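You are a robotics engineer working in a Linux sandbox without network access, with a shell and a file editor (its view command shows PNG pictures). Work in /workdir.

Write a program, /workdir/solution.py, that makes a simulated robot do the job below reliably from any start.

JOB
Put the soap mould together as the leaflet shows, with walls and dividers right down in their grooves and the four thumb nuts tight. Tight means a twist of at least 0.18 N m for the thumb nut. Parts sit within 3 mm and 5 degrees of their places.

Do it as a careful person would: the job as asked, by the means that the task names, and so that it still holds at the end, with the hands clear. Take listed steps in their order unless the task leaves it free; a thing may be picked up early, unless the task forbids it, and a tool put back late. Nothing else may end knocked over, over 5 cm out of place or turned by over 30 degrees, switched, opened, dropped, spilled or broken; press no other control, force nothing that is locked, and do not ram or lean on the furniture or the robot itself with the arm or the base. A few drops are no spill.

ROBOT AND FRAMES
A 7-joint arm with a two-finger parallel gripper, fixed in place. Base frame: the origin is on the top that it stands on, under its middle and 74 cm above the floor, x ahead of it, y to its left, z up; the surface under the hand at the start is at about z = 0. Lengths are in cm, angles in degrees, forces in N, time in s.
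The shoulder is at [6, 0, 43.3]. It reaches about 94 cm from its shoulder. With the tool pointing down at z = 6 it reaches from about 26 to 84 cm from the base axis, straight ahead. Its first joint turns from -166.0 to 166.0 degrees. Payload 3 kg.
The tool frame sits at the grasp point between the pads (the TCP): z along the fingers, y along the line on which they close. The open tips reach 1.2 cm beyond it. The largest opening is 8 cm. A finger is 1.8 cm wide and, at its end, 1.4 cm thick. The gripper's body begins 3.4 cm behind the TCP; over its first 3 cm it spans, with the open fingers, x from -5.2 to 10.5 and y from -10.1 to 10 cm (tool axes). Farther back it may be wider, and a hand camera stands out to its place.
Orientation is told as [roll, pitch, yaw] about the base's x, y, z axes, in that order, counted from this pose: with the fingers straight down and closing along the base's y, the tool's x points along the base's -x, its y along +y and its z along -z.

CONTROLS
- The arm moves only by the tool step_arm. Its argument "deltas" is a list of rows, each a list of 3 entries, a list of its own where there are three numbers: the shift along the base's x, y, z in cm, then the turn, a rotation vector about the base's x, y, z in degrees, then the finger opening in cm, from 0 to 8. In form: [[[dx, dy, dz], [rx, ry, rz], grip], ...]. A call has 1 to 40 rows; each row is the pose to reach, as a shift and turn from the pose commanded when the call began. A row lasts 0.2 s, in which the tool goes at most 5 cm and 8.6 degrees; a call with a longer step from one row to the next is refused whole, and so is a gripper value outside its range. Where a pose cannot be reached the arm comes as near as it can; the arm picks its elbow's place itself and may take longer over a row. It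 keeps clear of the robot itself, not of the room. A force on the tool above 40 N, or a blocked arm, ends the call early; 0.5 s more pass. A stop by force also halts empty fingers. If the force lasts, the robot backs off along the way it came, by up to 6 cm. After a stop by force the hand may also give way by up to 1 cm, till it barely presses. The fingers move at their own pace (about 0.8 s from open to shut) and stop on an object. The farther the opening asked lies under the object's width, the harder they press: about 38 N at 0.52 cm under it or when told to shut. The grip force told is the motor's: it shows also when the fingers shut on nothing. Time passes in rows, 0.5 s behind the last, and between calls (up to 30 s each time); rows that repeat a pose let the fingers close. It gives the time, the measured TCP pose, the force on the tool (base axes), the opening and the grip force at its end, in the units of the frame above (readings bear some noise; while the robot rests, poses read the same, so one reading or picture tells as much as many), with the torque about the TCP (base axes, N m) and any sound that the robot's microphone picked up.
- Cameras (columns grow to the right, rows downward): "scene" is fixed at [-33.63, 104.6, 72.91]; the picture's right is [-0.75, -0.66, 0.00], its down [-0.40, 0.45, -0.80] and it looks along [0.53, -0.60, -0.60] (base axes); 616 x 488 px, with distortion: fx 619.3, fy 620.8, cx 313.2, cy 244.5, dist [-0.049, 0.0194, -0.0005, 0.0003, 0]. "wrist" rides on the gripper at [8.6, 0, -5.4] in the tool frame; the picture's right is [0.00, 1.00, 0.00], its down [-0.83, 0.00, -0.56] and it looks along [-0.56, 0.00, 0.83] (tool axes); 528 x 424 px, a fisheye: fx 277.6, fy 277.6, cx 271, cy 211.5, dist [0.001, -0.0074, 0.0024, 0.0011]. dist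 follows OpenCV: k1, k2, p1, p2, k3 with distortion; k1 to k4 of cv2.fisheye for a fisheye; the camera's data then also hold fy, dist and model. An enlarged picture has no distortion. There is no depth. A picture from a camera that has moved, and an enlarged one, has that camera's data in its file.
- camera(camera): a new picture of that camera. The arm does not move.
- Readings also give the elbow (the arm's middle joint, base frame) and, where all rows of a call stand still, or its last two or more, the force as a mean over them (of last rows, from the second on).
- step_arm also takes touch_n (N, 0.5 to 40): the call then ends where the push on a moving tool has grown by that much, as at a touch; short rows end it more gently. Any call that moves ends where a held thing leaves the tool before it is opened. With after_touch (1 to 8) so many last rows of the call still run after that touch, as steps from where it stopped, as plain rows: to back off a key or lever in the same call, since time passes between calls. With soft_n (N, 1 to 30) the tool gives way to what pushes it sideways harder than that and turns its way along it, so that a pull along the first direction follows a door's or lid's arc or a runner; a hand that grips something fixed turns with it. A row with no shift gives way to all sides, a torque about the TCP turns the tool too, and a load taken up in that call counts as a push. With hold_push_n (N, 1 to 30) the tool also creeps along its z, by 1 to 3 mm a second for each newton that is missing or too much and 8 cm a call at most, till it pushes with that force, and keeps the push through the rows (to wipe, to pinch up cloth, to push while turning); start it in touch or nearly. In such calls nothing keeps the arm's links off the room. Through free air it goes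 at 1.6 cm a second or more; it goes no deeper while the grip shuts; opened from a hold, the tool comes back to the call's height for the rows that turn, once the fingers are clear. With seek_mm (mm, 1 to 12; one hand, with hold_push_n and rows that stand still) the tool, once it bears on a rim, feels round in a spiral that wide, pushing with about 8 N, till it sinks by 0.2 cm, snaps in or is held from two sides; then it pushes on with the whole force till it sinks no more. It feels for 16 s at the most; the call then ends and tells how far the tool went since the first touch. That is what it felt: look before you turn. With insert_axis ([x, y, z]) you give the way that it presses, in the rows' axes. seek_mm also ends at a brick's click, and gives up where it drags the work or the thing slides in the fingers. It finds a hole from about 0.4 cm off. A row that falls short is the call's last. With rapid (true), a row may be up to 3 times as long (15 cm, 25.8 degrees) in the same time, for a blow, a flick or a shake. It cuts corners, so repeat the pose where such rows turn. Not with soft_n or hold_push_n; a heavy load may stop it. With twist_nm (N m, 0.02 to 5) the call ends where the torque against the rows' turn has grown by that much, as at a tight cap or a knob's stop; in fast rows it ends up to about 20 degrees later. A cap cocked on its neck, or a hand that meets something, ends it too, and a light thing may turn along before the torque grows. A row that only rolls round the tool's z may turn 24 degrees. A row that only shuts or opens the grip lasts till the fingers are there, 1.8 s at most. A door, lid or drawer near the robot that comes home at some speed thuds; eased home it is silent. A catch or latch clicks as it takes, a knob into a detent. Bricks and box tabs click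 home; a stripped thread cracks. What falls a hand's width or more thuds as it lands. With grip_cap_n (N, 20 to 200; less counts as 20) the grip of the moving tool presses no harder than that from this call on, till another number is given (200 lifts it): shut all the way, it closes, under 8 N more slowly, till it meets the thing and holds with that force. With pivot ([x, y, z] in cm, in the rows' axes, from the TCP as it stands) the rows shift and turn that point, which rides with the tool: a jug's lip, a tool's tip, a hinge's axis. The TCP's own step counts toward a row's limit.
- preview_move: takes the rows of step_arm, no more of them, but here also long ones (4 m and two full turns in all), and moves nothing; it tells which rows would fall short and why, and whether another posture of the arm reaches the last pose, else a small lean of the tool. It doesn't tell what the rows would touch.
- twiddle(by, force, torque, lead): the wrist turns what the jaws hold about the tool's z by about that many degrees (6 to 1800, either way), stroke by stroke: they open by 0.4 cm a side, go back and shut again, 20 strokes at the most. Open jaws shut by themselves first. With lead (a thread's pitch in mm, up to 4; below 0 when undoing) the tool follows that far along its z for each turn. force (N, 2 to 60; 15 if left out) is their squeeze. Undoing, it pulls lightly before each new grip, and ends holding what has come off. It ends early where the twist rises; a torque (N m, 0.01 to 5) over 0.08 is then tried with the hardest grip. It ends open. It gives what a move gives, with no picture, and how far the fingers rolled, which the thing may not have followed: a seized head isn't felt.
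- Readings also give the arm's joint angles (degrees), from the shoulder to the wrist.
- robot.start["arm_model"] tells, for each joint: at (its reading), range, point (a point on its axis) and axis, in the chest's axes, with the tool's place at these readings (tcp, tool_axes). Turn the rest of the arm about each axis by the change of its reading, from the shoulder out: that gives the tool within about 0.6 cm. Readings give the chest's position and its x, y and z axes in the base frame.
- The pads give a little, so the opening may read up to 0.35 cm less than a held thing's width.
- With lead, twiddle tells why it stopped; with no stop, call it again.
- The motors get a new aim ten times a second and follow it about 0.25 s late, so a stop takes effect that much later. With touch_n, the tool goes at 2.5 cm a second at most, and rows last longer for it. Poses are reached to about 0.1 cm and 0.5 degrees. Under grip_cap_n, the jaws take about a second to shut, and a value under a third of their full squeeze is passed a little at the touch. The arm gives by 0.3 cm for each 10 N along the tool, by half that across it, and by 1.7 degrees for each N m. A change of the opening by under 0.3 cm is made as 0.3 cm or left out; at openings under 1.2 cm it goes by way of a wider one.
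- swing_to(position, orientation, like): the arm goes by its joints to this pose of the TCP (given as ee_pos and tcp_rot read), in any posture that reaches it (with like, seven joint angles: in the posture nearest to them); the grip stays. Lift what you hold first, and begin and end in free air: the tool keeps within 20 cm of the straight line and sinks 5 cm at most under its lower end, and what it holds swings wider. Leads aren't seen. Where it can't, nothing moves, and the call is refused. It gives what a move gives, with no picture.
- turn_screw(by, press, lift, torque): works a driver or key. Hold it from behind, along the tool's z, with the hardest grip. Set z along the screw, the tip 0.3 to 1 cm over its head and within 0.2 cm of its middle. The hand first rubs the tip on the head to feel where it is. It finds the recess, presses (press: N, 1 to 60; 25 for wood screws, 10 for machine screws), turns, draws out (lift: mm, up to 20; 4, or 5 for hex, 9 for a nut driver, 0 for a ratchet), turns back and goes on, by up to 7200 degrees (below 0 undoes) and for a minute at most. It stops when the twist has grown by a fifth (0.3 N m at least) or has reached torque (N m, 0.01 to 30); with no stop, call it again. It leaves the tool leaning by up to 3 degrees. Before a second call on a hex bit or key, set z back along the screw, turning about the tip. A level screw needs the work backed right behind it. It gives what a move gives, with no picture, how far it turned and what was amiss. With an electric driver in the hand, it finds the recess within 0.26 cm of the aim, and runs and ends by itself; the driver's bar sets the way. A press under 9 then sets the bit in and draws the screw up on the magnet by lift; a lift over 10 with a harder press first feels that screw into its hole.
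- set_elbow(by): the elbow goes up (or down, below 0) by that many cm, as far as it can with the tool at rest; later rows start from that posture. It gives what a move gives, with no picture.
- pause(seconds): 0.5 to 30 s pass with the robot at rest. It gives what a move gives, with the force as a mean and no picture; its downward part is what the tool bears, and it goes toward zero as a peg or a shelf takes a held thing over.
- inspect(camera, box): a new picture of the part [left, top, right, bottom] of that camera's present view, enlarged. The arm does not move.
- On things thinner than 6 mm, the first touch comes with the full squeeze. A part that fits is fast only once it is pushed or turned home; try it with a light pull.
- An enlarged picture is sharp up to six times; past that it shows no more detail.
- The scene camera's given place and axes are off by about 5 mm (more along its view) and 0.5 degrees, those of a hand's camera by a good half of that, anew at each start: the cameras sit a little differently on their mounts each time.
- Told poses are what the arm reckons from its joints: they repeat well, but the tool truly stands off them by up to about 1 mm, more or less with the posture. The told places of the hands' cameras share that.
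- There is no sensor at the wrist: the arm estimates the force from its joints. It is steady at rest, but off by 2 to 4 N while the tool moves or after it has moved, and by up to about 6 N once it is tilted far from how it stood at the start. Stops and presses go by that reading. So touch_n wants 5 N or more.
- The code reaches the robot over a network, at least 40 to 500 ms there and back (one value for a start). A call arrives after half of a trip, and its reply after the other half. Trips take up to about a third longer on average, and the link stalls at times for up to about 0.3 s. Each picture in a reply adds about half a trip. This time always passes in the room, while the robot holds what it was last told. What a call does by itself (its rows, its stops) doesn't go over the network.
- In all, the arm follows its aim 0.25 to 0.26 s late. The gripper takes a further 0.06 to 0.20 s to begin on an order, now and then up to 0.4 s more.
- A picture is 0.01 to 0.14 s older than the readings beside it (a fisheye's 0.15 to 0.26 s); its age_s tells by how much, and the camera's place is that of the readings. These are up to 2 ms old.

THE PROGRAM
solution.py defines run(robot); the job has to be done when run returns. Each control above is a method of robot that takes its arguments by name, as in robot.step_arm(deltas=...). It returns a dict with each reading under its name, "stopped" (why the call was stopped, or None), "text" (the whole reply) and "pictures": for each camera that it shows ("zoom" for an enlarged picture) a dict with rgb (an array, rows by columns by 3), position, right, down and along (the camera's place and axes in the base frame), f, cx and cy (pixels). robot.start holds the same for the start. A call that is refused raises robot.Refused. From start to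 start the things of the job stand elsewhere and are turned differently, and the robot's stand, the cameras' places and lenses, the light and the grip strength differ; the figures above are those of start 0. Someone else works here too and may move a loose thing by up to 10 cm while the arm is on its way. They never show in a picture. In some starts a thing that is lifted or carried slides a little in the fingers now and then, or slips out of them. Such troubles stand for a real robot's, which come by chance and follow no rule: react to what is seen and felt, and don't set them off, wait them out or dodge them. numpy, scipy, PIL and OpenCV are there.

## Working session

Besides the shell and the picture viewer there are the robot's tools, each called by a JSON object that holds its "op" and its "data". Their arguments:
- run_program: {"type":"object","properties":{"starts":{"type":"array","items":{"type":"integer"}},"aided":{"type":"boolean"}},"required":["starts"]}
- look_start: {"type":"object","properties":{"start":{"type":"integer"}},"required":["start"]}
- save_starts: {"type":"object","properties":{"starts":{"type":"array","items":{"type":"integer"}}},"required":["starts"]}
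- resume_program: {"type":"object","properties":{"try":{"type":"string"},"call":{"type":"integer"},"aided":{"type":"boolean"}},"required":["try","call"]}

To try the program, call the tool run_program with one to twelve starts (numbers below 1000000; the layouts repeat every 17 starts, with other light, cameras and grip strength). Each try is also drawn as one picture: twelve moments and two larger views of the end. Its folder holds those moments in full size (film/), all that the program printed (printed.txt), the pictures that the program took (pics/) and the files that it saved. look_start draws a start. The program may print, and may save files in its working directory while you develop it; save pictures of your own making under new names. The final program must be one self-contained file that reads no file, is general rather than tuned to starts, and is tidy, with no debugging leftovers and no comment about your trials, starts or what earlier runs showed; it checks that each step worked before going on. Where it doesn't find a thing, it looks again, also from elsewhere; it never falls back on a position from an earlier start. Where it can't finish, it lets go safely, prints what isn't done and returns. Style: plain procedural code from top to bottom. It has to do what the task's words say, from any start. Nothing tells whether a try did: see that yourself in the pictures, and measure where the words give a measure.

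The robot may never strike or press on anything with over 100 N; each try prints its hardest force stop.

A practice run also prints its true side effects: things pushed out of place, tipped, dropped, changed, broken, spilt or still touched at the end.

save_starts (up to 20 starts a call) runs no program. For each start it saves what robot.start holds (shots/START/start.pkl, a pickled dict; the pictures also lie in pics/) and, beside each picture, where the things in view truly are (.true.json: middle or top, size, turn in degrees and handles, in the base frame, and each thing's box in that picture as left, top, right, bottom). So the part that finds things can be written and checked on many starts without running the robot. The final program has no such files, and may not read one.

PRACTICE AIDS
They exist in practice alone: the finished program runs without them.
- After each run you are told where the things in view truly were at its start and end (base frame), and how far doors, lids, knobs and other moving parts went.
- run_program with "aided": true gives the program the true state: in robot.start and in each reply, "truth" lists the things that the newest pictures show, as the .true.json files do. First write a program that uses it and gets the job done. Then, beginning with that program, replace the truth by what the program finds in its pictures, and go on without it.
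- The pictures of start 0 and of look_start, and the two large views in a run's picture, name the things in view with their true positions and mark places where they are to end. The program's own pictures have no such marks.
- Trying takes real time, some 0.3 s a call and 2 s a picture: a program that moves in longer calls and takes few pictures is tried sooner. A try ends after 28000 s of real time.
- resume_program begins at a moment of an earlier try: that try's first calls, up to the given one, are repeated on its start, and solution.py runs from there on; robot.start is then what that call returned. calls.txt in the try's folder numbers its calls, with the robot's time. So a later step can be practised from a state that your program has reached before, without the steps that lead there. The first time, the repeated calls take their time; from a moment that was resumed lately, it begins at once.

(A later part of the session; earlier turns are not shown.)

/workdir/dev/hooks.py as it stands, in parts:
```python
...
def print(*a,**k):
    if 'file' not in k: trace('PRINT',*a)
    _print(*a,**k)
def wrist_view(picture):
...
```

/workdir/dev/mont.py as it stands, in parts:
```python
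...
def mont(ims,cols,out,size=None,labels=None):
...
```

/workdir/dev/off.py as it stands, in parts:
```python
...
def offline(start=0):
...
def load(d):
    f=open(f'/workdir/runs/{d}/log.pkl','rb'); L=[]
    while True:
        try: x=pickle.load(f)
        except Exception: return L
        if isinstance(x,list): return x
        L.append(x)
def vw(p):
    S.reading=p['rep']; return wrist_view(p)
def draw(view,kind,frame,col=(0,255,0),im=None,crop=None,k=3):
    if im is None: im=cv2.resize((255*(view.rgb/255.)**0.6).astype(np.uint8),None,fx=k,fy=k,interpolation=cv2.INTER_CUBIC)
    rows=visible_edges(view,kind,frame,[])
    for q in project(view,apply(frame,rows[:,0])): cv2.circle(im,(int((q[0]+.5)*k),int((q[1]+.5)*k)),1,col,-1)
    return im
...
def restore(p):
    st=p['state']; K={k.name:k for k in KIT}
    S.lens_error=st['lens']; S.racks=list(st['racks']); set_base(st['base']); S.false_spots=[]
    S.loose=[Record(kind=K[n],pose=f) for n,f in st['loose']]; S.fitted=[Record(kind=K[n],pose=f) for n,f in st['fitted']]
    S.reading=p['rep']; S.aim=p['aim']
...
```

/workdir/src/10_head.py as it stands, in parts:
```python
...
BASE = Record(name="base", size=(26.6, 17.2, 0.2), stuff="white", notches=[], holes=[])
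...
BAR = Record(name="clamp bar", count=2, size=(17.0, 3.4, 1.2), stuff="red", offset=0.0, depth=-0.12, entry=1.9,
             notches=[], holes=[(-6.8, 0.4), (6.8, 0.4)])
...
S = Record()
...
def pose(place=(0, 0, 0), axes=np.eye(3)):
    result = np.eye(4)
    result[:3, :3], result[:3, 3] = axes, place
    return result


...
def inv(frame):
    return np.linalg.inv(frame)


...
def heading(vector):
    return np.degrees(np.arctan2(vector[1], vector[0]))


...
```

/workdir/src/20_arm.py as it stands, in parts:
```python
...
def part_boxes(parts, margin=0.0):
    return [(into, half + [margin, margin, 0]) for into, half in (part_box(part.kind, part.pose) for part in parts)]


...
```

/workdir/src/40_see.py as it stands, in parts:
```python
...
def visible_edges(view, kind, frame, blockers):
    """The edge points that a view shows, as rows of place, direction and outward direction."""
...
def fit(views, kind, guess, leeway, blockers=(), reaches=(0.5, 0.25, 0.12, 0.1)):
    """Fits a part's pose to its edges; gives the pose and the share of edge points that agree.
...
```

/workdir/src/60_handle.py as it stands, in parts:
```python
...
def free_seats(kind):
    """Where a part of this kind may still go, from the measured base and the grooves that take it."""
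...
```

```bash
cd /workdir; cat src/70_job.py dev/hooks.py mk.sh
```

```text
# ---------------------------------------------------------------- fitting walls, dividers and bars

def search_offsets(step):
    """Level offsets to try, from none outward."""
    yield from [np.zeros(3)] * 2
    for radius, count in ((1, 4), (1.5, 8), (2.6, 10)):
        for angle in (np.arange(count) * (count // 2 + 1 if count > 4 else 1)) * 360 / count:
            yield step * radius * level_way(angle)


def well_held(part):
    """Whether a part hangs straight enough and deep enough in the fingers to be fitted as it is."""
    tips = apply(inv(part.in_hand), [0, 0, TIP])
    return tips[2] < -min(1.3, 0.5 * part.kind.size[2]) and abs(upright_lean(part.in_hand[:3, 2]) - part.lean) < 6


def over(part, seat, height):
    """The tool's pose that holds a part so high over a seat."""
    return shifted(seat @ inv(part.in_hand), UP * height)


def hover(part):
    """Brings the held part over a free seat, gripping it afresh if it has slid, and measures that seat."""
    kind = part.kind
    for _ in range(5):
        seat = usable_seat(part, part.in_hand) if well_held(part) else None
        top = None if seat is None else overhead(over(part, seat, kind.entry + 2.5))
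        if top is not None:
            if apart(S.aim, top) > 2:
                travel(top)
            move(over(part, seat, kind.entry + 2.0), touch_n=8)
            view, _ = check_hold(part)
            if well_held(part):
                remeasure_mould(view, 0.05, [part_box(kind, view.tool @ part.in_hand)])
                return min(free_seats(kind), key=lambda other: np.linalg.norm(other - seat))
        if kind is BAR:
            break
        grip_afresh(part)
    raise Trouble(f"the {kind.name} cannot be brought to its place in this hold")


def insert(part):
    """Lowers the held part into its seat, feeling for the way in."""
    kind = part.kind
    check_hold(part)
    for number, offset in enumerate(search_offsets(0.08)):
        if number in (0, 1, 6, 14) or not well_held(part):
            seat = hover(part)
        aim = seat @ pose(offset)
        move(over(part, aim, kind.entry + 0.4), stride=1.0)
        entered = move(over(part, aim, kind.entry - 0.7), stride=0.1, touch_n=5)
        if not check_hold(part, 2.5)[1] and entered:
            low = over(part, aim, 0.4)
            run_rows(line(S.aim, low, 0.4) + line(low, over(part, aim, -1.0), 0.1), touch_n=8)
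            if abs(S.aim[2, 3] - over(part, aim, 0)[2, 3]) > 0.17:
                check_hold(part, 2.5)
        short = apply(S.aim @ part.in_hand, [(x * kind.size[0], 0, 0) for x in (-0.5, 0.5)])[:, 2] - seat[2, 3]
        trace("tap", number, short)
        if short.mean() < 0.5 and short.max() < 0.8:
            return
        move(shifted(S.aim, UP * (kind.entry + 0.5 - short.min())), stride=1.0)
    raise Trouble(f"the {kind.name} does not go in")


def seated(kind, view):
    """The pose of a part that the view shows right down in a free seat, or None."""
    blockers = part_boxes(S.fitted)
    for seat in free_seats(kind):
        frame, quality = fit([view], kind, seat, (0.1, 0.1, 0.2, 0.01, 0.7, 0.4), blockers, (0.25, 0.12, 0.1))
        change = inv(seat) @ frame
        if quality > 0.3: trace("seated?", change, quality)
        if quality > 0.6 and np.linalg.norm(change[:3, 3]) < 0.3 and tilt(change) < 1.5:
            return fit([view], kind, seat, (0.1, 0.1, 0.003, 0.01, 0.01, 0.4), blockers, (0.2, 0.1))[0]
    return None


def note_seated(part):
    """Looks whether a part that was let go is in its seat; if it is not, it counts as loose again."""
    frame = seated(part.kind, look_at_mould())
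    if frame is None:
        S.loose.insert(0, part)
    else:
        S.fitted.append(Record(kind=part.kind, pose=frame))


# ---------------------------------------------------------------- the thumb nuts

def turning_yaw(seat):
    """A yaw of the tool over a seat from which it can turn clockwise by more than half a turn."""
    return heading(seat[:2, 3] - SHOULDER) + 160


def stud_in(view, tip):
    """The middle of the bright stud tip in its dark hole near a point, or None."""
    grain = 0.015
    flat, _, points = plan_view(view, tip, 1.3, grain)
    shade = np.log(flat[..., 2] + 10)
    bright = np.clip((shade - np.median(shade) - 0.2) / 0.6, 0, 1).astype(np.float32)
    radius = grain * np.hypot(*np.mgrid[-30:31, -30:31])
    disc, rim = radius < STUD_RADIUS, (radius > STUD_RADIUS + 0.03) & (radius < STUD_RADIUS + 0.14)
    match = cv2.filter2D(bright, -1, (disc / disc.sum() - rim / rim.sum()).astype(np.float32))[30:-30, 30:-30]
    trace("stud", points[30:-30, 30:-30][match > match.max() - 0.03].mean(0) - tip, match.max())
    return points[30:-30, 30:-30][match > match.max() - 0.03].mean(0) if match.max() > 0.5 else None


def stud_under(seat):
    """The seat of a nut, set right by a close look at its stud from above; None if no bare stud shows."""
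    tip = seat[:3, 3] + UP * (NUT.entry - NUT.size[2])
    go_to_lookout(tip, 12.0, turning_yaw(seat) - 115, 0.03)
    found = stud_in(look_closely(tip, 1.5), tip)
    return None if found is None else shifted(seat, found - tip)


def start_nut(nut, seat):
    """Sets the held nut on its stud and turns it till a light pull finds the thread holding."""
    def above(height, offset, spin=0):
        return hand_down(seat[:3, 3] + offset + UP * height, turning_yaw(seat) - spin) @ pose(-nut.in_hand[:3, 3])

    for offset in itertools.islice(search_offsets(0.12), 1, 8):
        top = overhead(above(NUT.entry + 1.2, offset))
        if top is None:
            raise Trouble("the thumb nut cannot be brought to its stud")
        travel(top)
        move(above(NUT.entry + 1.2, offset), stride=1.0)
        move(above(0, offset), stride=0.1, touch_n=5)
        height = S.aim[2, 3] - above(0, offset)[2, 3]
        trace("nut touch", height)
        if height > NUT.entry + 0.5:
            raise Trouble("the thumb nut has slid in the fingers")
        if height > 0.25:
            run_rows([above(height, offset, spin) for spin in range(10, 231, 10)], hold_push_n=5)
            before = S.aim[2, 3]
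            move(shifted(S.aim, UP * 0.6), stride=0.1, touch_n=7)
            trace("nut start", before - above(0, offset)[2, 3], S.aim[2, 3] - before)
            if S.aim[2, 3] - before < 0.35:
                return
    raise Trouble("the thumb nut does not take the thread")


def twist_nut(seat, height, most):
    """Takes hold of a nut so high over its seat and turns it till it is tight; gives the angle, or None."""
    set_fingers(NUT.size[1] + 1.2)
    if not move(hand_down(seat[:3, 3] + UP * (height - 0.5), heading(S.aim[:, 1]) - 90), stride=0.5, touch_n=8):
        raise Trouble("the fingers met something on the way to a thumb nut")
    rolled = 0.0
    for torque in [TWIST] * int(np.ceil(most / 900)) + [LEAST_TWIST]:
        angle = min(most, 900) if torque == TWIST else 180
        S.reading = S.robot.twiddle(by=angle, lead=THREAD_LEAD, torque=torque)
        S.aim, S.opening = measured(), S.reading["gripper_width"]
        rolled += S.reading["fingers rolled"]
        trace("twiddle", S.reading["fingers rolled"], S.reading["ee_pos"], S.reading["stopped"])
        if "rose to the torque" in str(S.reading["stopped"]):
            return rolled
    return None


def screw_on(nut, seat):
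    """Starts the held nut on its stud and runs it down."""
    start_nut(nut, seat)
    release(nut, 1.2)
    S.fitted.append(Record(kind=NUT, pose=seat))
    if twist_nut(seat, NUT.entry - 0.12, 2700) is None and stud_under(seat) is not None:
        S.fitted.pop()
        S.loose.insert(0, nut)


def nut_is_tight(nut):
    """Tightens a fitted nut once more, and tells whether it is right down and has its twist."""
    for most in (120, 2700):
        top = overhead(hand_down(nut.pose[:3, 3] + 2 * UP, turning_yaw(nut.pose) - 60))
        if top is None:
            return False
        go_down([top, hand_down(nut.pose[:3, 3] + 2 * UP, turning_yaw(nut.pose) - 60)], 3.8)
        S.way_out = []
        if twist_nut(nut.pose, 0.1, most) is not None:
            return True
    return False


# ---------------------------------------------------------------- the job

def prepare(robot):
    S.robot, S.reading = robot, robot.start
    S.model, S.chest = robot.start["arm_model"], np.array(robot.start["chest position"])
    S.aim, S.opening, S.way_out, S.held, S.dropped = measured(), 8.0, [], None, None
    S.body_points = np.vstack([box_points(low, high, 1.4) for low, high in HAND_BOXES] +
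                              [[(x, y, z) for x, z in CAMERA_OUTLINE for y in (-1.4, 0, 1.4)]])
    S.fixtures, S.racks, S.loose, S.fitted, S.false_spots = [box(pose(), *STAND)], [], [], [], []
    S.mounts, S.lens_error, S.base = [], pose(), S.aim


def advance(kind):
    """Takes one part of this kind to its seat, or at least to a handier place."""
    part = locate(kind)
    grasp = plan_grasp(part)
    trace("plan", grasp and (fmt(grasp.hold), grasp.ready))
    if grasp is None:
        if part.put_off or missing(kind) + len(of_kind(S.loose, kind)) == 1:
            drag(part)
        part.put_off = True
    elif not grasp.ready:
        pick(part, grasp)
        lay_down(part)
    elif kind is NUT:
        seat = free_seats(NUT)[0]
        found = stud_under(seat)
        pick(part, grasp)
        screw_on(part, seat if found is None else found)
    else:
        pick(part, grasp)
        insert(part)
        release(part)
        note_seated(part)


def recover():
    """After a mishap: puts down what is still held, and sees whether a lost part fell into its seat."""
    if S.held is not None:
        lay_down(S.held)
    part, S.dropped = S.dropped, None
    if part is not None and part.kind is not NUT and ground(part.pose[:3, 3]) == BASE_TOP:
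        note_seated(part)
    elif part is not None:
        S.loose.insert(0, part)
    rise()


def fit_all(kind):
    for _ in range(5 * kind.count + 5):
        try:
            recover()
            if len(of_kind(S.fitted, kind)) == kind.count:
                return
            advance(kind)
        except Trouble as trouble:
            print(f"Trying again: {trouble}.")
    raise Trouble(f"not every {kind.name} is in its place")


def run(robot):
    prepare(robot)
    try:
        survey()
        for part in S.loose:
            trace("stock", part.kind.name, part.pose)
        for kind in KIT:
            fit_all(kind)
        if not all([nut_is_tight(nut) for nut in of_kind(S.fitted, NUT)]):
            raise Trouble("a thumb nut is not tight")
        print("The mould is put together.")
    except Trouble as trouble:
        print(f"Not finished: {trouble}.")
    try:
        recover()
        go_to_lookout(S.base[:3, 3], 26.0)
    except Trouble as trouble:
        print(f"The hand is not clear: {trouble}.")




import pickle, time
np.set_printoptions(precision=2,suppress=True,legacy='1.25',linewidth=200)
LF=open('log.pkl','wb'); CAP=2300
LOG=[]; _wv=wrist_view; _run=run
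def fmt(a):
    if isinstance(a,np.ndarray) and a.shape==(4,4):
        return str(a[:3,3].round(2))+str(Rotation.from_matrix(a[:3,:3]).as_euler('xyz',degrees=True).round(1))
    if isinstance(a,(float,np.floating)): return f'{a:.2f}'
    return str(a)
TR=open('trace.txt','w')
def trace(*a): print(f"{S.reading['t']:.0f} #{len(LOG)-1}",*map(fmt,a),file=TR,flush=True)
_print=print
def print(*a,**k):
    if 'file' not in k: trace('PRINT',*a)
    _print(*a,**k)
def wrist_view(picture):
    import sys,copy
    p=dict(picture); f=sys._getframe(1); names=[]
    while f and len(names)<3:
        if f.f_code.co_name not in('look','look_closely'): names.append(f.f_code.co_name)
        f=f.f_back
    p['tag']=names[0]; p['rep']={k:v for k,v in S.reading.items() if k not in('pictures','truth','arm_model')}; p['aim']=S.aim; p['truth']=S.truth
    p['state']=dict(lens=S.lens_error,base=getattr(S,'base',None),loose=[(q.kind.name,q.pose) for q in S.loose],fitted=[(q.kind.name,q.pose) for q in S.fitted],held=S.held and (S.held.kind.name,getattr(S.held,'in_hand',None)),racks=list(S.racks))
    p['rgb']=np.asarray(p['rgb'],np.uint8); pickle.dump(p,LF); LF.flush(); LOG.append(0); return _wv(picture)
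class Spy:
    def __init__(s,r): s.r=r; s.start=r.start; s.Refused=r.Refused
    def __getattr__(s,n):
        def call(**k):
            if S.reading['t']>CAP: raise SystemError('time cap')
            out=getattr(s.r,n)(**k)
            if n in('camera','inspect'): S.truth=out.get('truth')
            if n in('step_arm','swing_to') and out['stopped'] and 'changed by as much' not in out['stopped']: trace('STOP',n,out['stopped'][:110],out['ee_pos'])
            return out
        return call
QUICK=True
if QUICK:
    CAP=1500
    def twist_nut(*a): return 2000
    def nut_is_tight(n): return True
def run(robot):
    S.truth=None; t=time.time()
    try: _run(Spy(robot))
    finally:
        trace('real time',round(time.time()-t),'cpu',round(time.process_time()))
#!/bin/bash
cd /workdir; cat src/*.py dev/hooks.py > solution.py; python3 -m py_compile solution.py && wc -l solution.py
```

```bash
cd /workdir; ls runs/021_start52; cut -c1-220 runs/021_start52/trace.txt | grep -n -A60 "located clamp" | head -120
```

```text
calls.txt
film
film.png
log.pkl
pics
printed.txt
solution.py
trace.txt
75:434 #56 located clamp bar [27.51 -8.16  2.37][-0.5  0.5 43.8] 0.81
76-434 #56 plan ('[-0.   -0.    0.38][180. -12. 180.]', True)
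77-445 #57 confirm [ 0.05 -0.04 -0.01][ 0.  -0.1 -0.2] 0.90
78-451 #58 gripped [-0.   -0.02 -0.01][-0. -0.  0.] 0.87 3.31
79-458 #59 held [ 0.    0.01 -0.07][-0.  -0.2  0. ] 1.06 False
80-465 #60 held [-0.    0.01 -0.06][-0. -0.  0.] 1.05 False
81-472 #61 held [-0.01  0.01 -0.03][-0.  -0.4  0. ] 1.05 False
82-478 #61 tap 0 [-0.02 -0.15]
83-484 #62 seated? [ 0.05  0.01 -0.17][-0.   0.4 -0. ] 0.85
84:495 #64 located clamp bar [37.2  69.37  2.36][  0.3  -0.3 159.5] 0.82
85-495 #64 plan ('[-0.    0.    0.12][-180.    0. -180.]', True)
86-504 #65 confirm [ 0.14 -0.02 -0.04][-0.   0.4 -0.1] 0.89
87-511 #66 gripped [-0.01  0.01 -0.  ][0. 0. 0.] 0.82 3.31
88-518 #67 held [ 0.05 -0.   -0.05][0.  0.6 0. ] 0.90 False
89-527 #68 held [ 0.07 -0.01 -0.28][0.  0.7 0. ] 0.98 True
90-534 #69 held [-0.01  0.    0.07][-0.  -0.7  0. ] 0.95 False
91-540 #69 tap 0 [-0.1  -0.21]
92-546 #70 seated? [-0.02  0.02 -0.11][0.  0.5 0. ] 0.39
93-546 #70 seated? [ 0.02 -0.02 -0.11][-0.  -0.5  0. ] 0.39
94:555 #72 located clamp bar [34.79 42.54  4.4 ][-0.2  0.   0.5] 0.56
95-555 #72 plan None
96-555 #72 PRINT Trying again: the clamp bar cannot be reached.
97:571 #74 located clamp bar [33.21 42.84  0.73][-15.2   0.3  -0.2] 0.43
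98:584 #76 located clamp bar [32.77 42.27  4.41][-0.4  0.2  0.1] 0.38
99-1078 #167 PRINT Trying again: no clamp bar is to be found.
100-1501 #238 real time 2300 cpu 202
```

```bash
cd /workdir; cat dev/off.py dev/ed.py dev/mont.py; cat dev/fk.sh
```

```text
import sys,glob,pickle,time
sys.path.insert(0,'/workdir/dev')
for f in sorted(glob.glob('/workdir/src/*.py')): exec(compile(open(f).read(),f,'exec'))
from mont import mont
np.set_printoptions(precision=2,suppress=True,legacy='1.25',linewidth=170)
def offline(start=0):
    st=pickle.load(open(f'/workdir/shots/{start}/start.pkl','rb'))
    S.reading,S.chest,S.model=st,np.array(st['chest position']),st['arm_model']
    S.aim,S.opening,S.held=measured(),8.0,None
    S.body_points=np.vstack([box_points(a,b,1.4) for a,b in HAND_BOXES]+[[(x,y,z) for x,z in CAMERA_OUTLINE for y in(-1.4,0,1.4)]])
    S.fixtures,S.loose,S.fitted=[box(pose(),*STAND)],[],[]
    S.lens_error=pose(); S.mounts=[]; S.dropped=None; S.racks=[]; S.mount=pose(LENS,np.array([[0,1,0],[-.8273,0,-.5618],[-.5618,0,.8273]]).T); S.mount[:3,:3]=Rotation.from_matrix(S.mount[:3,:3]).as_matrix()
    S.balance=np.ones(3,np.float32)
    return st
def load(d):
    f=open(f'/workdir/runs/{d}/log.pkl','rb'); L=[]
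    while True:
        try: x=pickle.load(f)
        except Exception: return L
        if isinstance(x,list): return x
        L.append(x)
def vw(p):
    S.reading=p['rep']; return wrist_view(p)
def draw(view,kind,frame,col=(0,255,0),im=None,crop=None,k=3):
    if im is None: im=cv2.resize((255*(view.rgb/255.)**0.6).astype(np.uint8),None,fx=k,fy=k,interpolation=cv2.INTER_CUBIC)
    rows=visible_edges(view,kind,frame,[])
    for q in project(view,apply(frame,rows[:,0])): cv2.circle(im,(int((q[0]+.5)*k),int((q[1]+.5)*k)),1,col,-1)
    return im
def cut(im,view,point,half,k=3):
    c=((project(view,point)+.5)*k).astype(int); im=cv2.copyMakeBorder(im,half,half,half,half,0)
    c=np.clip(c,0,np.array(im.shape[1::-1])-2*half)
    return im[c[1]:c[1]+2*half,c[0]:c[0]+2*half]
def restore(p):
    st=p['state']; K={k.name:k for k in KIT}
    S.lens_error=st['lens']; S.racks=list(st['racks']); set_base(st['base']); S.false_spots=[]
    S.loose=[Record(kind=K[n],pose=f) for n,f in st['loose']]; S.fitted=[Record(kind=K[n],pose=f) for n,f in st['fitted']]
    S.reading=p['rep']; S.aim=p['aim']
def trace(*a): pass
def sub(f,a,b,n=1):
    f='/workdir/src/'+f if not '/' in f else f
    s=open(f).read(); assert s.count(a)>=1,(f,a); open(f,'w').write(s.replace(a,b,n))
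def func(f,name,text):
    import re
    f='/workdir/src/'+f; s=open(f).read(); i=s.index(f'def {name}(')
    m=re.search(r'\n\n\n(?=\S)',s[i:]); j=i+m.start() if m else len(s.rstrip('\n'))
    open(f,'w').write(s[:i]+text.strip('\n')+s[j:])
import sys,pickle,cv2,numpy as np
def mont(ims,cols,out,size=None,labels=None):
    if size: ims=[cv2.resize(i,(int(i.shape[1]*size/max(i.shape[:2])),int(i.shape[0]*size/max(i.shape[:2]))),interpolation=cv2.INTER_AREA) for i in ims]
    H=max(i.shape[0] for i in ims); W=max(i.shape[1] for i in ims); rows=(len(ims)+cols-1)//cols
    M=np.zeros((rows*H,cols*W,3),np.uint8)
    for k,i in enumerate(ims):
        i=i.copy()
        if labels: cv2.putText(i,str(labels[k]),(4,16),0,0.55,(255,0,255),2)
        M[k//cols*H:k//cols*H+i.shape[0],k%cols*W:k%cols*W+i.shape[1]]=i
    cv2.imwrite(out,M[...,::-1])
if __name__=='__main__':
    L=pickle.load(open(sys.argv[1]+'/log.pkl','rb'))
    idx=eval(sys.argv[2]) if len(sys.argv)>2 else range(len(L))
    mont([L[i]['rgb'] for i in idx],int(sys.argv[3]) if len(sys.argv)>3 else 3,'/tmp/a.png',int(sys.argv[4]) if len(sys.argv)>4 else None,[f"{i} {L[i]['tag']}" for i in idx])
#!/bin/bash
cd /workdir
(OMP_NUM_THREADS=1 timeout 570 python3 dev/fake.py "[1,3,6,8,0,2,4,5,7]" > /tmp/f1.txt 2>&1 & OMP_NUM_THREADS=1 timeout 570 python3 dev/fake.py "[14,10,15,13,9,11,12,16]" >/tmp/f2.txt 2>&1; wait); cat /tmp/f1.txt /tmp/f2.txt | grep -v "put together\|UNREACH" | sed 's/  */ /g; s/laid .*/L/' | cut -c1-120| tr '\n' ' ' | sed 's/==/\n==/g' | cut -c1-400
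```

```bash
cd /workdir; cat > /tmp/a.py <<'E'
exec(open('/workdir/dev/off.py').read())
offline(0)
L=load('021_start52')
for p in L[:70]:
    if p['tag']=='survey': S.reading=p['rep']; wrist_view(p)
ims=[]
for i in (62,70):
    p=L[i]; restore(p); v=vw(p)
    im=None
    for s in free_seats(BAR)[::2]:
        im=draw(v,BAR,s,im=im,k=2)
        fr,q=fit([v],BAR,s,(0.1,0.1,0.2,0.01,0.7,0.4),part_boxes(S.fitted),(0.25,0.12,0.1))
        print(i,q,inv(s)@fr[:,3],len(visible_edges(v,BAR,s,part_boxes(S.fitted))))
        print([ (t['name'] if 'name' in t else t) for t in p['truth']][:3])
    ims.append(im)
mont(ims,2,'/tmp/a.png')
E
python3 /tmp/a.py
```

```text
62 0.8163265306122449 [ 0.06 -0.01 -0.16  1.  ] 134
['side wall', 'end wall', 'clamp bar']
62 0.09166666666666666 [-0.07 -0.03 -0.02  1.  ] 134
['side wall', 'end wall', 'clamp bar']
70 0.8865979381443299 [-0.11  0.02 -0.16  1.  ] 134
['side wall', 'end wall', 'clamp bar']
```

View /tmp/a.png

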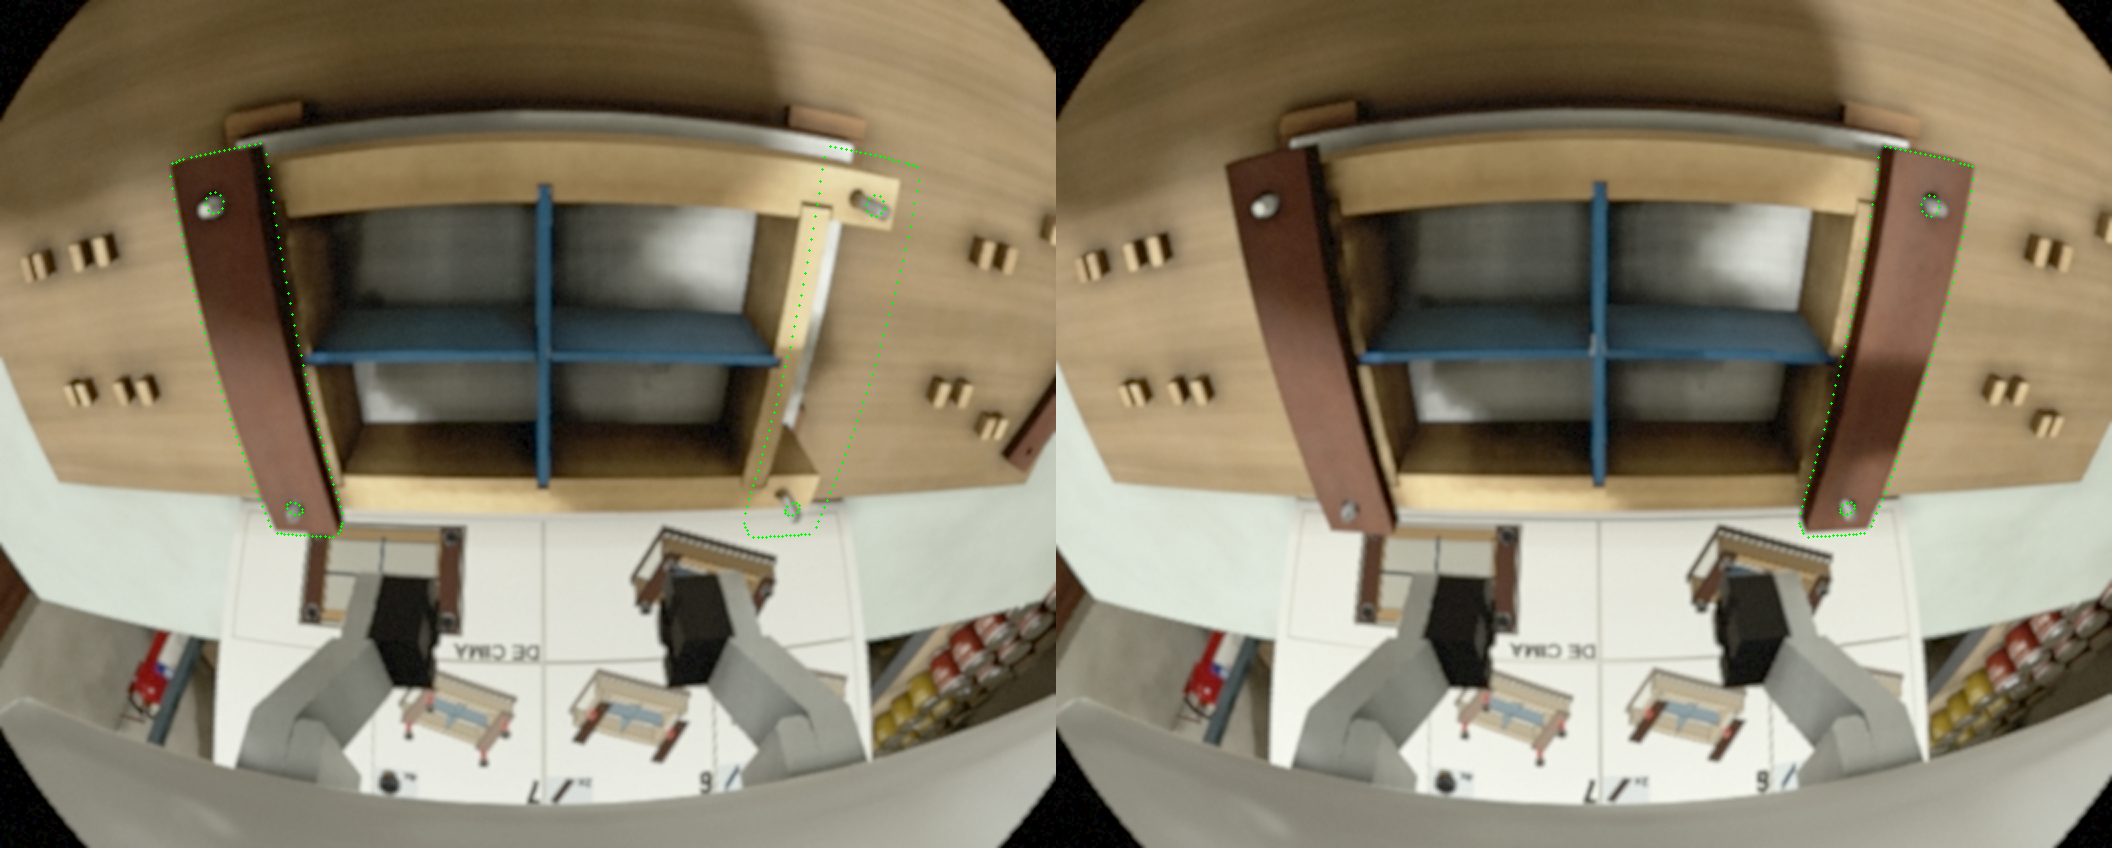

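```bash
cd /workdir; cat > /tmp/a.py <<'E'
exec(open('/workdir/dev/off.py').read())
import glob
for d in sorted(glob.glob('/workdir/runs/02[01]_*')):
    offline(0)
    L=load(d.split('/')[-1]); out=[]
    b0=None
    for i,p in enumerate(L):
        if p['tag']=='look_at_mould':
            restore(p); v=vw(p); b=S.base.copy()
            if b0 is None: b0=b
            bl=part_boxes(S.fitted+S.loose,0.05)
            fr,q=fit([v],BASE,S.base,(0.2,0.2,0.003,0.01,0.01,0.8),bl,(0.5,0.15,0.1))
            c=inv(b0)@fr
            out.append(f"{c[0,3]:+.2f},{c[1,3]:+.2f},{heading(c[:,0]):+.1f}({q:.1f})")
    print(d[-11:],' '.join(out))
E
python3 /tmp/a.py
```

```text
020_start18 +0.00,+0.03,+0.0(0.6) +0.00,+0.03,+0.0(0.9) -0.01,+0.03,+0.1(1.0) -0.01,+0.03,+0.1(1.0) +0.01,+0.02,+0.1(1.0) +0.00,+0.02,+0.1(1.0) +0.01,+0.02,+0.1(0.8) +0.01,+0.06,+0.1(0.7)
020_start20 +0.04,+0.02,-0.1(0.7) +0.04,-0.00,-0.1(0.9) +0.03,-0.01,-0.1(1.0) +0.01,+0.01,-0.1(1.0) +0.02,-0.00,-0.0(1.0) +0.03,+0.01,-0.0(1.0) +0.02,+0.00,-0.1(1.0) +0.04,+0.00,-0.1(0.8)
020_start21 +0.04,+0.02,-0.1(0.7) +0.02,-0.01,-0.1(0.9) +0.01,-0.02,-0.1(1.0) +0.02,-0.00,-0.1(1.0) +0.04,-0.04,-0.1(1.0) +0.02,-0.04,-0.1(1.0) +0.00,-0.01,-0.1(0.8) +0.00,-0.02,-0.1(0.7)
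020_start22 -0.04,+0.01,+0.0(0.6) -0.02,-0.03,-0.1(0.9) +0.02,-0.04,-0.0(1.0) -0.01,-0.04,+0.0(1.0) -0.01,-0.03,-0.0(1.0) -0.00,-0.03,-0.0(1.0) -0.01,-0.04,+0.1(0.8) +0.00,-0.05,+0.0(0.7)
020_start23 +0.03,+0.04,+0.1(0.9) +0.04,+0.06,+0.0(0.6) +0.06,+0.06,+0.1(1.0) +0.06,+0.07,-0.0(1.0) +0.07,+0.06,+0.1(1.0)
020_start24 +0.01,-0.01,+0.1(0.6) +0.03,-0.03,+0.0(0.9) +0.02,-0.01,+0.1(1.0) +0.03,+0.01,+0.1(1.0) +0.04,-0.03,+0.1(1.0) +0.05,-0.02,+0.0(1.0) +0.06,-0.06,-0.0(0.8) +0.07,-0.05,-0.0(0.7)
020_start25 -0.01,-0.02,+0.0(0.7) +0.00,-0.02,+0.0(0.9) +0.01,-0.03,-0.0(1.0) -0.01,+0.00,-0.1(1.0) -0.01,-0.01,+0.0(1.0) -0.00,-0.03,+0.0(1.0) +0.00,-0.04,+0.1(0.8) -0.01,-0.05,+0.1(0.7)
020_start27 +0.06,+0.02,-0.0(0.7) +0.07,+0.01,+0.1(0.9) +0.08,+0.01,-0.0(1.0) +0.08,+0.02,+0.0(1.0) +0.07,+0.03,+0.0(1.0) +0.08,+0.01,+0.0(1.0) +0.08,+0.03,+0.0(0.8) +0.08,-0.01,+0.1(0.7)
020_start30 +0.03,-0.04,-0.0(0.6) +0.05,-0.04,+0.0(0.9) +0.04,-0.03,-0.2(1.0) +0.05,-0.02,-0.1(1.0)
020_start31 +0.05,+0.03,+0.1(0.7) +0.04,-0.02,+0.0(0.9) +0.03,-0.03,-0.0(1.0) -0.01,-0.07,-0.0(1.0) -0.01,-0.08,+0.0(1.0) -0.01,-0.09,-0.0(1.0) -0.01,-0.07,+0.1(0.8) -0.05,-0.06,+0.1(0.7)
020_start32 +0.03,+0.01,-0.0(0.7) +0.03,-0.04,+0.0(0.9) +0.02,-0.05,-0.1(1.0) +0.02,-0.03,+0.0(1.0) +0.03,-0.03,+0.0(1.0) +0.03,-0.05,-0.1(1.0) -0.03,-0.06,+0.1(0.8) +0.07,-0.02,+0.1(0.7)
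020_start33 -0.01,-0.00,-0.0(0.6) -0.00,-0.01,-0.0(0.9) -0.00,+0.03,-0.0(1.0) +0.01,+0.02,+0.1(1.0) -0.01,+0.03,+0.0(1.0) -0.01,+0.05,-0.0(1.0) +0.02,+0.05,-0.1(0.8) -0.00,+0.03,-0.0(0.8)
021_start34 -0.02,-0.00,-0.0(0.6) +0.01,-0.04,-0.0(0.9) -0.00,-0.05,-0.0(1.0) +0.00,-0.04,+0.0(1.0) +0.01,-0.06,-0.1(1.0) -0.02,-0.04,-0.0(1.0) +0.00,-0.02,+0.1(0.8) +0.01,-0.05,-0.1(0.7)
021_start36 +0.01,+0.10,-0.0(0.6) +0.04,+0.05,+0.0(0.9) +0.03,+0.07,-0.1(1.0) +0.00,+0.05,-0.0(1.0) +0.03,+0.07,-0.0(1.0) -0.00,+0.06,-0.1(1.0) -0.01,+0.04,+0.0(0.8) -0.01,+0.06,-0.1(0.7)
021_start37 -0.01,+0.03,-0.0(0.6) +0.01,-0.01,-0.0(0.9) +0.01,+0.01,+0.0(1.0) +0.02,+0.02,+0.0(1.0) +0.01,+0.03,+0.0(1.0) +0.00,+0.02,-0.0(1.0) +0.03,+0.01,-0.1(0.8) +0.05,-0.00,-0.0(0.7)
021_start40 +0.05,+0.04,+0.0(0.9) +0.06,+0.05,+0.0(0.6) +0.07,+0.05,+0.1(1.0) +0.06,+0.04,+0.1(1.0) +0.04,+0.07,+0.0(1.0) +0.01,+0.04,+0.0(1.0) -0.00,+0.05,+0.1(0.8) +0.06,+0.04,-0.0(0.7)
021_start43 -0.00,+0.06,+0.0(0.7) +0.01,+0.04,+0.0(0.9) -0.01,+0.05,-0.0(1.0) +0.01,+0.04,-0.0(1.0) +0.09,+0.08,-0.1(1.0) +0.08,+0.10,+0.1(1.0) +0.07,+0.06,-0.0(0.8) +0.04,+0.07,+0.0(0.7)
021_start45 +0.01,+0.04,-0.0(0.6) +0.00,+0.00,-0.1(0.9) -0.01,+0.04,-0.1(1.0) +0.04,+0.00,-0.1(1.0) +0.01,-0.00,+0.0(1.0) +0.02,+0.02,-0.0(1.0) -0.03,-0.02,-0.1(0.8) -0.04,-0.01,-0.1(0.8)
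021_start46 +0.03,+0.04,+0.0(0.6) +0.04,+0.01,+0.1(0.9) +0.05,+0.02,+0.1(1.0) +0.02,+0.04,+0.1(1.0) +0.05,+0.04,+0.1(1.0) +0.03,+0.03,+0.0(1.0) +0.03,+0.03,+0.1(0.8) +0.08,-0.00,+0.1(0.7)
021_start47 +0.03,+0.03,+0.1(0.7) +0.02,+0.03,+0.1(0.9) +0.03,+0.02,+0.1(1.0) +0.05,+0.01,+0.1(1.0) +0.04,+0.02,+0.1(1.0) +0.02,+0.02,+0.0(1.0) +0.04,+0.01,+0.0(0.8) +0.04,+0.01,+0.1(0.7)
021_start49 -0.02,+0.06,-0.0(0.7) -0.01,+0.03,-0.1(0.9) -0.02,+0.07,-0.0(1.0) -0.02,+0.05,-0.1(1.0) -0.01,+0.06,+0.0(1.0) -0.00,+0.05,-0.0(1.0) -0.03,+0.05,-0.0(0.8) -0.03,+0.06,+0.0(0.7)
021_start50 +0.06,+0.04,+0.1(0.6) +0.05,+0.05,+0.1(0.9) +0.05,+0.03,-0.0(1.0) +0.07,+0.06,+0.0(1.0) +0.06,+0.08,+0.1(1.0) +0.06,+0.06,-0.1(1.0) +0.07,+0.05,+0.1(0.8) +0.04,+0.05,+0.1(0.7)
021_start52 +0.06,+0.02,+0.2(0.6) +0.09,+0.02,+0.2(0.9) +0.09,+0.01,+0.1(1.0) +0.11,-0.01,+0.2(1.0) +0.11,+0.02,+0.3(1.0) +0.10,+0.01,+0.2(1.0) +0.13,+0.02,+0.2(0.8) -0.33,-0.01,+0.2(0.8)
021_start57 +0.07,+0.07,+0.1(0.9) +0.08,+0.06,+0.2(0.6) +0.09,+0.08,+0.1(1.0) +0.07,+0.05,+0.1(1.0) +0.06,+0.04,+0.1(1.0) +0.05,+0.07,+0.2(1.0) +0.05,+0.05,+0.2(0.8) +0.03,+0.05,+0.2(0.7)
```

```bash
cd /workdir; cut -c1-200 runs/021_start46/trace.txt | grep -v stock | sed -n '3,30p'; echo ...; cut -c1-200 runs/021_start46/trace.txt | grep -A45 -m1 "located clamp"
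```

```text
72 #9 located side wall [33.56 16.94  5.68][-0.   0.  -0.1] 0.96
72 #9 plan ('[-1.   0.  -1.6][180.   0. 180.]', True)
78 #10 confirm [0.04 0.02 0.  ][0. 0. 0.] 1.00
83 #11 gripped [-0.02 -0.03  0.01][ 0. -0. -0.] 0.81 1.98
89 #12 held [-0.02 -0.    0.01][ 0.  -0.1  0. ] 0.85 False
96 #13 held [-0.02 -0.    0.01][ 0.  -0.2 -0. ] 0.75 False
103 #14 held [-0.02 -0.01  0.01][-0.  -0.2 -0. ] 0.80 False
111 #14 tap 0 [-0.04 -0.05]
119 #15 seated? [-0.05 -0.03 -0.01][-0.  -0.1  0.4] 0.97
122 #16 located side wall [33.61 54.94  5.66][ -0.   -0.1 179.9] 0.99
122 #16 plan ('[ 1.  -0.  -1.6][180.   0.  -0.]', True)
128 #17 confirm [ 0.    0.01 -0.01][ 0.  -0.1 -0. ] 0.93
134 #18 gripped [-0.03  0.02  0.01][ 0.  0. -0.] 0.82 1.98
138 #18 STOP step_arm stopped in row 4: the held thing left the tool; the commanded pose is now the measured one [32.57, 54.92, 13.1]
140 #18 PRINT Trying again: the side wall has slipped out of the fingers.
142 #19 located side wall [33.45 54.84  5.69][ -0.    0.  179.9] 0.99
142 #19 plan ('[ 1.  -0.  -1.6][180.   0.  -0.]', True)
148 #20 confirm [-0.03  0.03 -0.03][-0.  -0.1 -0. ] 0.94
154 #21 gripped [ 0.02  0.02 -0.01][0. 0. 0.] 0.75 1.98
161 #22 held [ 0.03 -0.    0.  ][-0.   0.2  0. ] 0.75 False
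168 #23 held [-0. -0. -0.][-0.   0.2 -0. ] 0.69 False
175 #24 held [-0.01  0.   -0.  ][ 0.   0.2 -0. ] 0.67 False
183 #24 tap 0 [-0.04  0.01]
191 #25 seated? [ 0.03  0.05 -0.04][-0.  -0.   0.1] 0.85
194 #26 located end wall [34.57 10.95  5.69][-0.  0. -0.] 0.92
194 #26 plan ('[ 0.   0.  -1.6][180.   0. 180.]', True)
200 #27 confirm [ 0.07  0.02 -0.02][-0.   0.2  0.1] 0.84
206 #28 gripped [-0.04 -0.02 -0.01][ 0. -0.  0.] 0.76 1.15
...
459 #62 located clamp bar [36.57 72.4   2.35][ 0.3  0.3 -0. ] 0.70
459 #62 plan ('[0.   0.   0.38][180.  12. 180.]', True)
468 #63 confirm [ 0.09  0.   -0.01][-0.  -0.5  0.1] 0.85
474 #64 gripped [ 0.05 -0.03 -0.02][-0.   0.1  0. ] 0.72 3.31
481 #65 held [ 0.01 -0.01  0.  ][-0.  -0.1  0. ] 0.93 False
488 #66 held [ 0.02 -0.   -0.28][0.  0.1 0. ] 0.95 True
488 #66 PRINT Trying again: the clamp bar cannot be brought to its place in this hold.
506 #66 laid [18.09 59.02  2.35][ -0.   -0.1 -90.3]
518 #68 located clamp bar [18.1  59.03  2.39][  0.1   0.2 -90.2] 0.77
518 #68 plan ('[0.   0.   0.12][180.   0. 180.]', True)
526 #69 confirm [ 0.04  0.03 -0.03][-0.  -0.1  0. ] 0.96
532 #70 gripped [ 0.01 -0.02 -0.02][-0. -0.  0.] 0.85 3.31
539 #71 held [-0.02 -0.01 -0.05][-0.  -0.1  0.1] 1.03 False
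550 #72 held [-0.   -0.01 -0.05][0.  0.2 0.1] 1.03 False
557 #73 held [-0.02 -0.01 -0.05][0.  0.1 0.1] 1.03 False
562 #73 tap 0 [-0.05 -0.06]
568 #74 seated? [ 0.    0.08 -0.11][-0.  -0.2  0.1] 0.91
579 #76 located clamp bar [37.89 -7.33  2.  ][ -6.2  -4.2 147.1] 0.53
589 #78 located clamp bar [39.57 -8.45  1.91][ -5.4  -3.9 147. ] 0.87
589 #78 plan ('[ 0.   -0.    0.12][-180.    0. -180.]', True)
601 #79 confirm [ 0.08 -0.02 -0.03][-0.   0.2 -0.1] 0.98
607 #80 gripped [ 0.   -0.02 -0.02][-0. -0.  0.] 0.96 3.31
614 #81 held [ 0.   -0.   -0.05][-0.  0.  0.] 1.03 False
624 #82 held [-0.01 -0.   -0.49][0.  0.5 0. ] 1.04 True
624 #82 PRINT Trying again: the clamp bar cannot be brought to its place in this hold.
640 #82 laid [ 6.09 48.96  1.07][   0.2    0.4 -134.9]
652 #84 located clamp bar [ 6.15 49.    1.16][   0.6   -0.  -134.9] 0.88
652 #84 plan ('[-0.   0.   0.2][180.   0. 180.]', True)
661 #85 confirm [-0.07  0.04  0.  ][-0.  -0.3 -0. ] 0.87
668 #86 gripped [-0.01 -0.01 -0.01][-0.  0. -0.] 0.84 3.31
674 #87 held [ 0.11 -0.01 -0.24][-0.   0.3 -0. ] 1.00 False
683 #88 held [ 0.11 -0.01 -0.26][-0.   0.6 -0. ] 0.89 True
690 #89 held [ 0.01 -0.   -0.  ][-0.  0. -0.] 0.93 False
696 #89 tap 0 [-0.09 -0.09]
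702 #90 seated? [ 0.04  0.02 -0.13][-0.   0.1 -0. ] 0.81
716 #94 located thumb nut [ 9.46 41.18  2.41][-0.  -0.3  0. ] 1.33
716 #94 plan ('[ 0.    0.   -0.62][-179.7   -0.    90. ]', True)
722 #96 stud [ 0.01  0.13 -0.  ] 0.96
732 #97 confirm [ 0.01  0.1  -0.01][ 0. -0.  0.] 0.74
752 #98 nut touch 0.59
760 #98 nut start 0.53 0.00
774 #102 located thumb nut [13.08 45.61  2.4 ][-0.2 -0.1  0. ] 1.05
774 #102 plan ('[ 0.   -0.   -0.62][ 179.7   -0.  -165. ]', True)
782 #104 stud [-0.05  0.15  0.  ] 0.71
790 #105 confirm [-0.01 -0.07 -0.  ][-0.  0.  0.] 0.44
814 #106 nut touch 0.61
```

```bash
cd /workdir; cut -c1-200 runs/021_start50/trace.txt | grep -B6 -A8 "Trying"; echo; cut -c1-200 runs/021_start57/trace.txt | grep -B6 -A8 "Trying"
```

```text
696 #81 nut touch 0.60
703 #81 nut start 0.53 0.00
720 #85 located thumb nut [11.75 47.69  2.4 ][-0.1 -0.  -0. ] 1.34
720 #85 plan ('[ 0.    0.   -0.62][-180.    -0.1   90. ]', True)
728 #87 stud [-0.1   0.06  0.  ] 0.80
739 #88 confirm [ 0.03 -0.03 -0.01][ 0. -0. -0.] 0.59
744 #88 PRINT Trying again: the fingers met something on the way to the thumb nut.
758 #92 located thumb nut [ 9.06 33.69  2.4 ][0.2 0.3 0. ] 1.26
758 #92 plan ('[-0.    0.   -0.63][179.7   0.2  90. ]', True)
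765 #94 stud [-0.11  0.04 -0.  ] 0.82
775 #95 confirm [-0.03  0.04 -0.01][0. 0. 0.] 0.76
799 #96 nut touch 0.61
806 #96 nut start 0.56 0.01
828 #100 located thumb nut [11.68 26.88  2.41][-0.2  0.3 -0. ] 1.23
828 #100 plan ('[-0.   -0.   -0.63][179.7   7.8  89.9]', False)
--
930 #110 nut touch 0.60
938 #110 nut start 0.53 0.00
954 #114 located thumb nut [11.75 47.69  2.4 ][0.2 0.2 0. ] 1.23
954 #114 plan ('[ 0.    0.   -0.62][179.8   0.2  90. ]', True)
961 #116 stud [-0.14  0.09 -0.  ] 0.65
972 #117 confirm [ 0.02 -0.03 -0.01][ 0. -0. -0.] 0.62
977 #117 PRINT Trying again: the fingers met something on the way to the thumb nut.
991 #121 located thumb nut [11.68 47.61  2.4 ][-0.   0.1 -0. ] 1.10
991 #121 plan ('[ 0.   -0.   -0.63][179.9  -0.   90. ]', True)
997 #123 stud [-0.11  0.1  -0.  ] 0.64
1008 #124 confirm [-0.05  0.03 -0.01][0. 0. 0.] 0.59
1030 #125 nut touch 0.59
1038 #125 nut start 0.54 0.00
1041 #125 PRINT The mould is put together.
1043 #125 real time 1719 cpu 86

164 #19 seated? [ 0.01  0.04 -0.01][0.  0.1 0.1] 0.96
168 #20 located side wall [58.01 33.6   5.71][ 0. -0. 90.] 0.97
168 #20 plan ('[-1.   0.  -1.6][-180.    0. -180.]', True)
174 #21 confirm [ 0.02 -0.   -0.01][ 0.  -0.1  0. ] 0.91
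180 #22 gripped [ 0.01 -0.04  0.  ][ 0. -0.  0.] 0.86 1.98
184 #22 STOP step_arm stopped in row 3: the held thing left the tool; the commanded pose is now the measured one [58.02, 32.64, 8.15]
185 #22 PRINT Trying again: the side wall has slipped out of the fingers.
190 #23 located side wall [57.75 33.41  5.7 ][ 0. -0. 90.] 0.99
190 #23 plan ('[-1.   0.  -1.6][180.   0. 180.]', True)
196 #24 confirm [-0.01 -0.01  0.01][ 0.  -0.1  0. ] 0.95
202 #25 gripped [ 0.02 -0.03  0.01][ 0. -0. -0.] 0.86 1.98
209 #26 held [0.   0.01 0.  ][ 0.  -0.1  0. ] 0.77 False
216 #27 held [ 0.01  0.01 -0.  ][ 0.  -0.1 -0. ] 0.89 False
225 #28 held [ 0.01 -0.    0.  ][ 0.  -0.2 -0. ] 0.94 False
233 #28 tap 0 [0.05 0.02]
--
881 #109 confirm [ 0.02 -0.07  0.04][ 0.1  0.1 -0. ] 0.68
909 #110 laid [49.41 18.45  3.73][  0.1   8.7 150.2]
924 #114 located thumb nut [49.7  18.38  3.61][0.1 0.3 0. ] 1.28
924 #114 plan ('[ 0.    0.   -0.63][-179.9   -0.3  -44.9]', True)
930 #116 stud [ 0.   0.2 -0. ] 0.53
938 #117 confirm [-0.07 -0.01 -0.01][-0. -0. -0.] 0.56
947 #117 PRINT Trying again: the fingers did not get the thumb nut.
960 #121 located thumb nut [51.73 20.29  2.82][ 0. 70. 90.] 0.32
975 #126 located thumb nut [54.6  20.08  3.61][-0.3 -0.4  0. ] 1.28
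975 #126 plan ('[ 0.   -0.   -0.62][ 179.7   -0.4 -179.9]', True)
982 #128 stud [-0.02  0.19 -0.  ] 0.53
989 #129 confirm [ 0.02 -0.02 -0.  ][ 0.  0. -0.] 0.62
1015 #130 nut touch 0.89
1022 #130 nut start 0.82 0.00
1026 #130 PRINT The mould is put together.
```

```bash
cd /workdir; grep -h "STOP" runs/02[01]_*/trace.txt | cut -c1-200 | grep -v "left the tool" | head -20; grep -n "force" runs/021_start46/printed.txt runs/021_start46/calls.txt | cut -c1-200 | head; sed -n 1,3p runs/021_start46/calls.txt | cut -c1-300; grep -n "^.* 9[34][0-9]\.[0-9]" runs/021_start57/calls.txt | cut -c1-250 | head
```

```text
911 #114 STOP step_arm stopped in row 23: the force on the tool passed its limit at 40 N (the readings are from after the stop); the  [27.78, 24.85, 11.51]
1 1.2 s step_arm
2 2.5 s pause
3 2.8 s camera
495:495 930.4 s swing_to
496:496 931.7 s pause
497:497 932.1 s camera
498:498 932.6 s inspect
499:499 933.9 s step_arm
500:500 936.7 s swing_to
501:501 938.5 s step_arm
502:502 939.9 s pause
503:503 940.3 s camera
504:504 943.6 s step_arm
```

```bash
cd /workdir; cat > /tmp/a.py <<'E'
exec(open('/workdir/dev/off.py').read())
ims=[]
for d,idx in (('021_start50',(88,117)),('021_start57',(117,119,121))):
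    offline(0)
    L=load(d)
    for i in idx:
        p=L[i]; restore(p); v=vw(p)
        im=None
        for q in S.loose:
            im=draw(v,q.kind,q.pose,im=im,k=2)
        print(d,i,p['tag'],[(t['name'],np.round(t.get('middle',t.get('top')),2).tolist()) for t in p['truth'] if 'nut' in t['name']], p['rep']['ee_pos'],p['rep']['tcp_rot'],[q.pose[:3,3] for q in S.loose])
        ims.append(im if im is not None else cv2.resize(v.rgb.astype(np.uint8),None,fx=2,fy=2))
mont(ims,3,'/tmp/a.png',700)
E
python3 /tmp/a.py
```

```text
Traceback (most recent call last):
  File "/tmp/a.py", line 11, in <module>
    print(d,i,p['tag'],[(t['name'],np.round(t.get('middle',t.get('top')),2).tolist()) for t in p['truth'] if 'nut' in t['name']], p['rep']['ee_pos'],p['rep']['tcp_rot'],[q.pose[:3,3] for q in S.loose])
                                   ~~~~~~~~^^^^^^^^^^^^^^^^^^^^^^^^^^^^^^^^
TypeError: unsupported operand type(s) for *: 'NoneType' and 'float'
```

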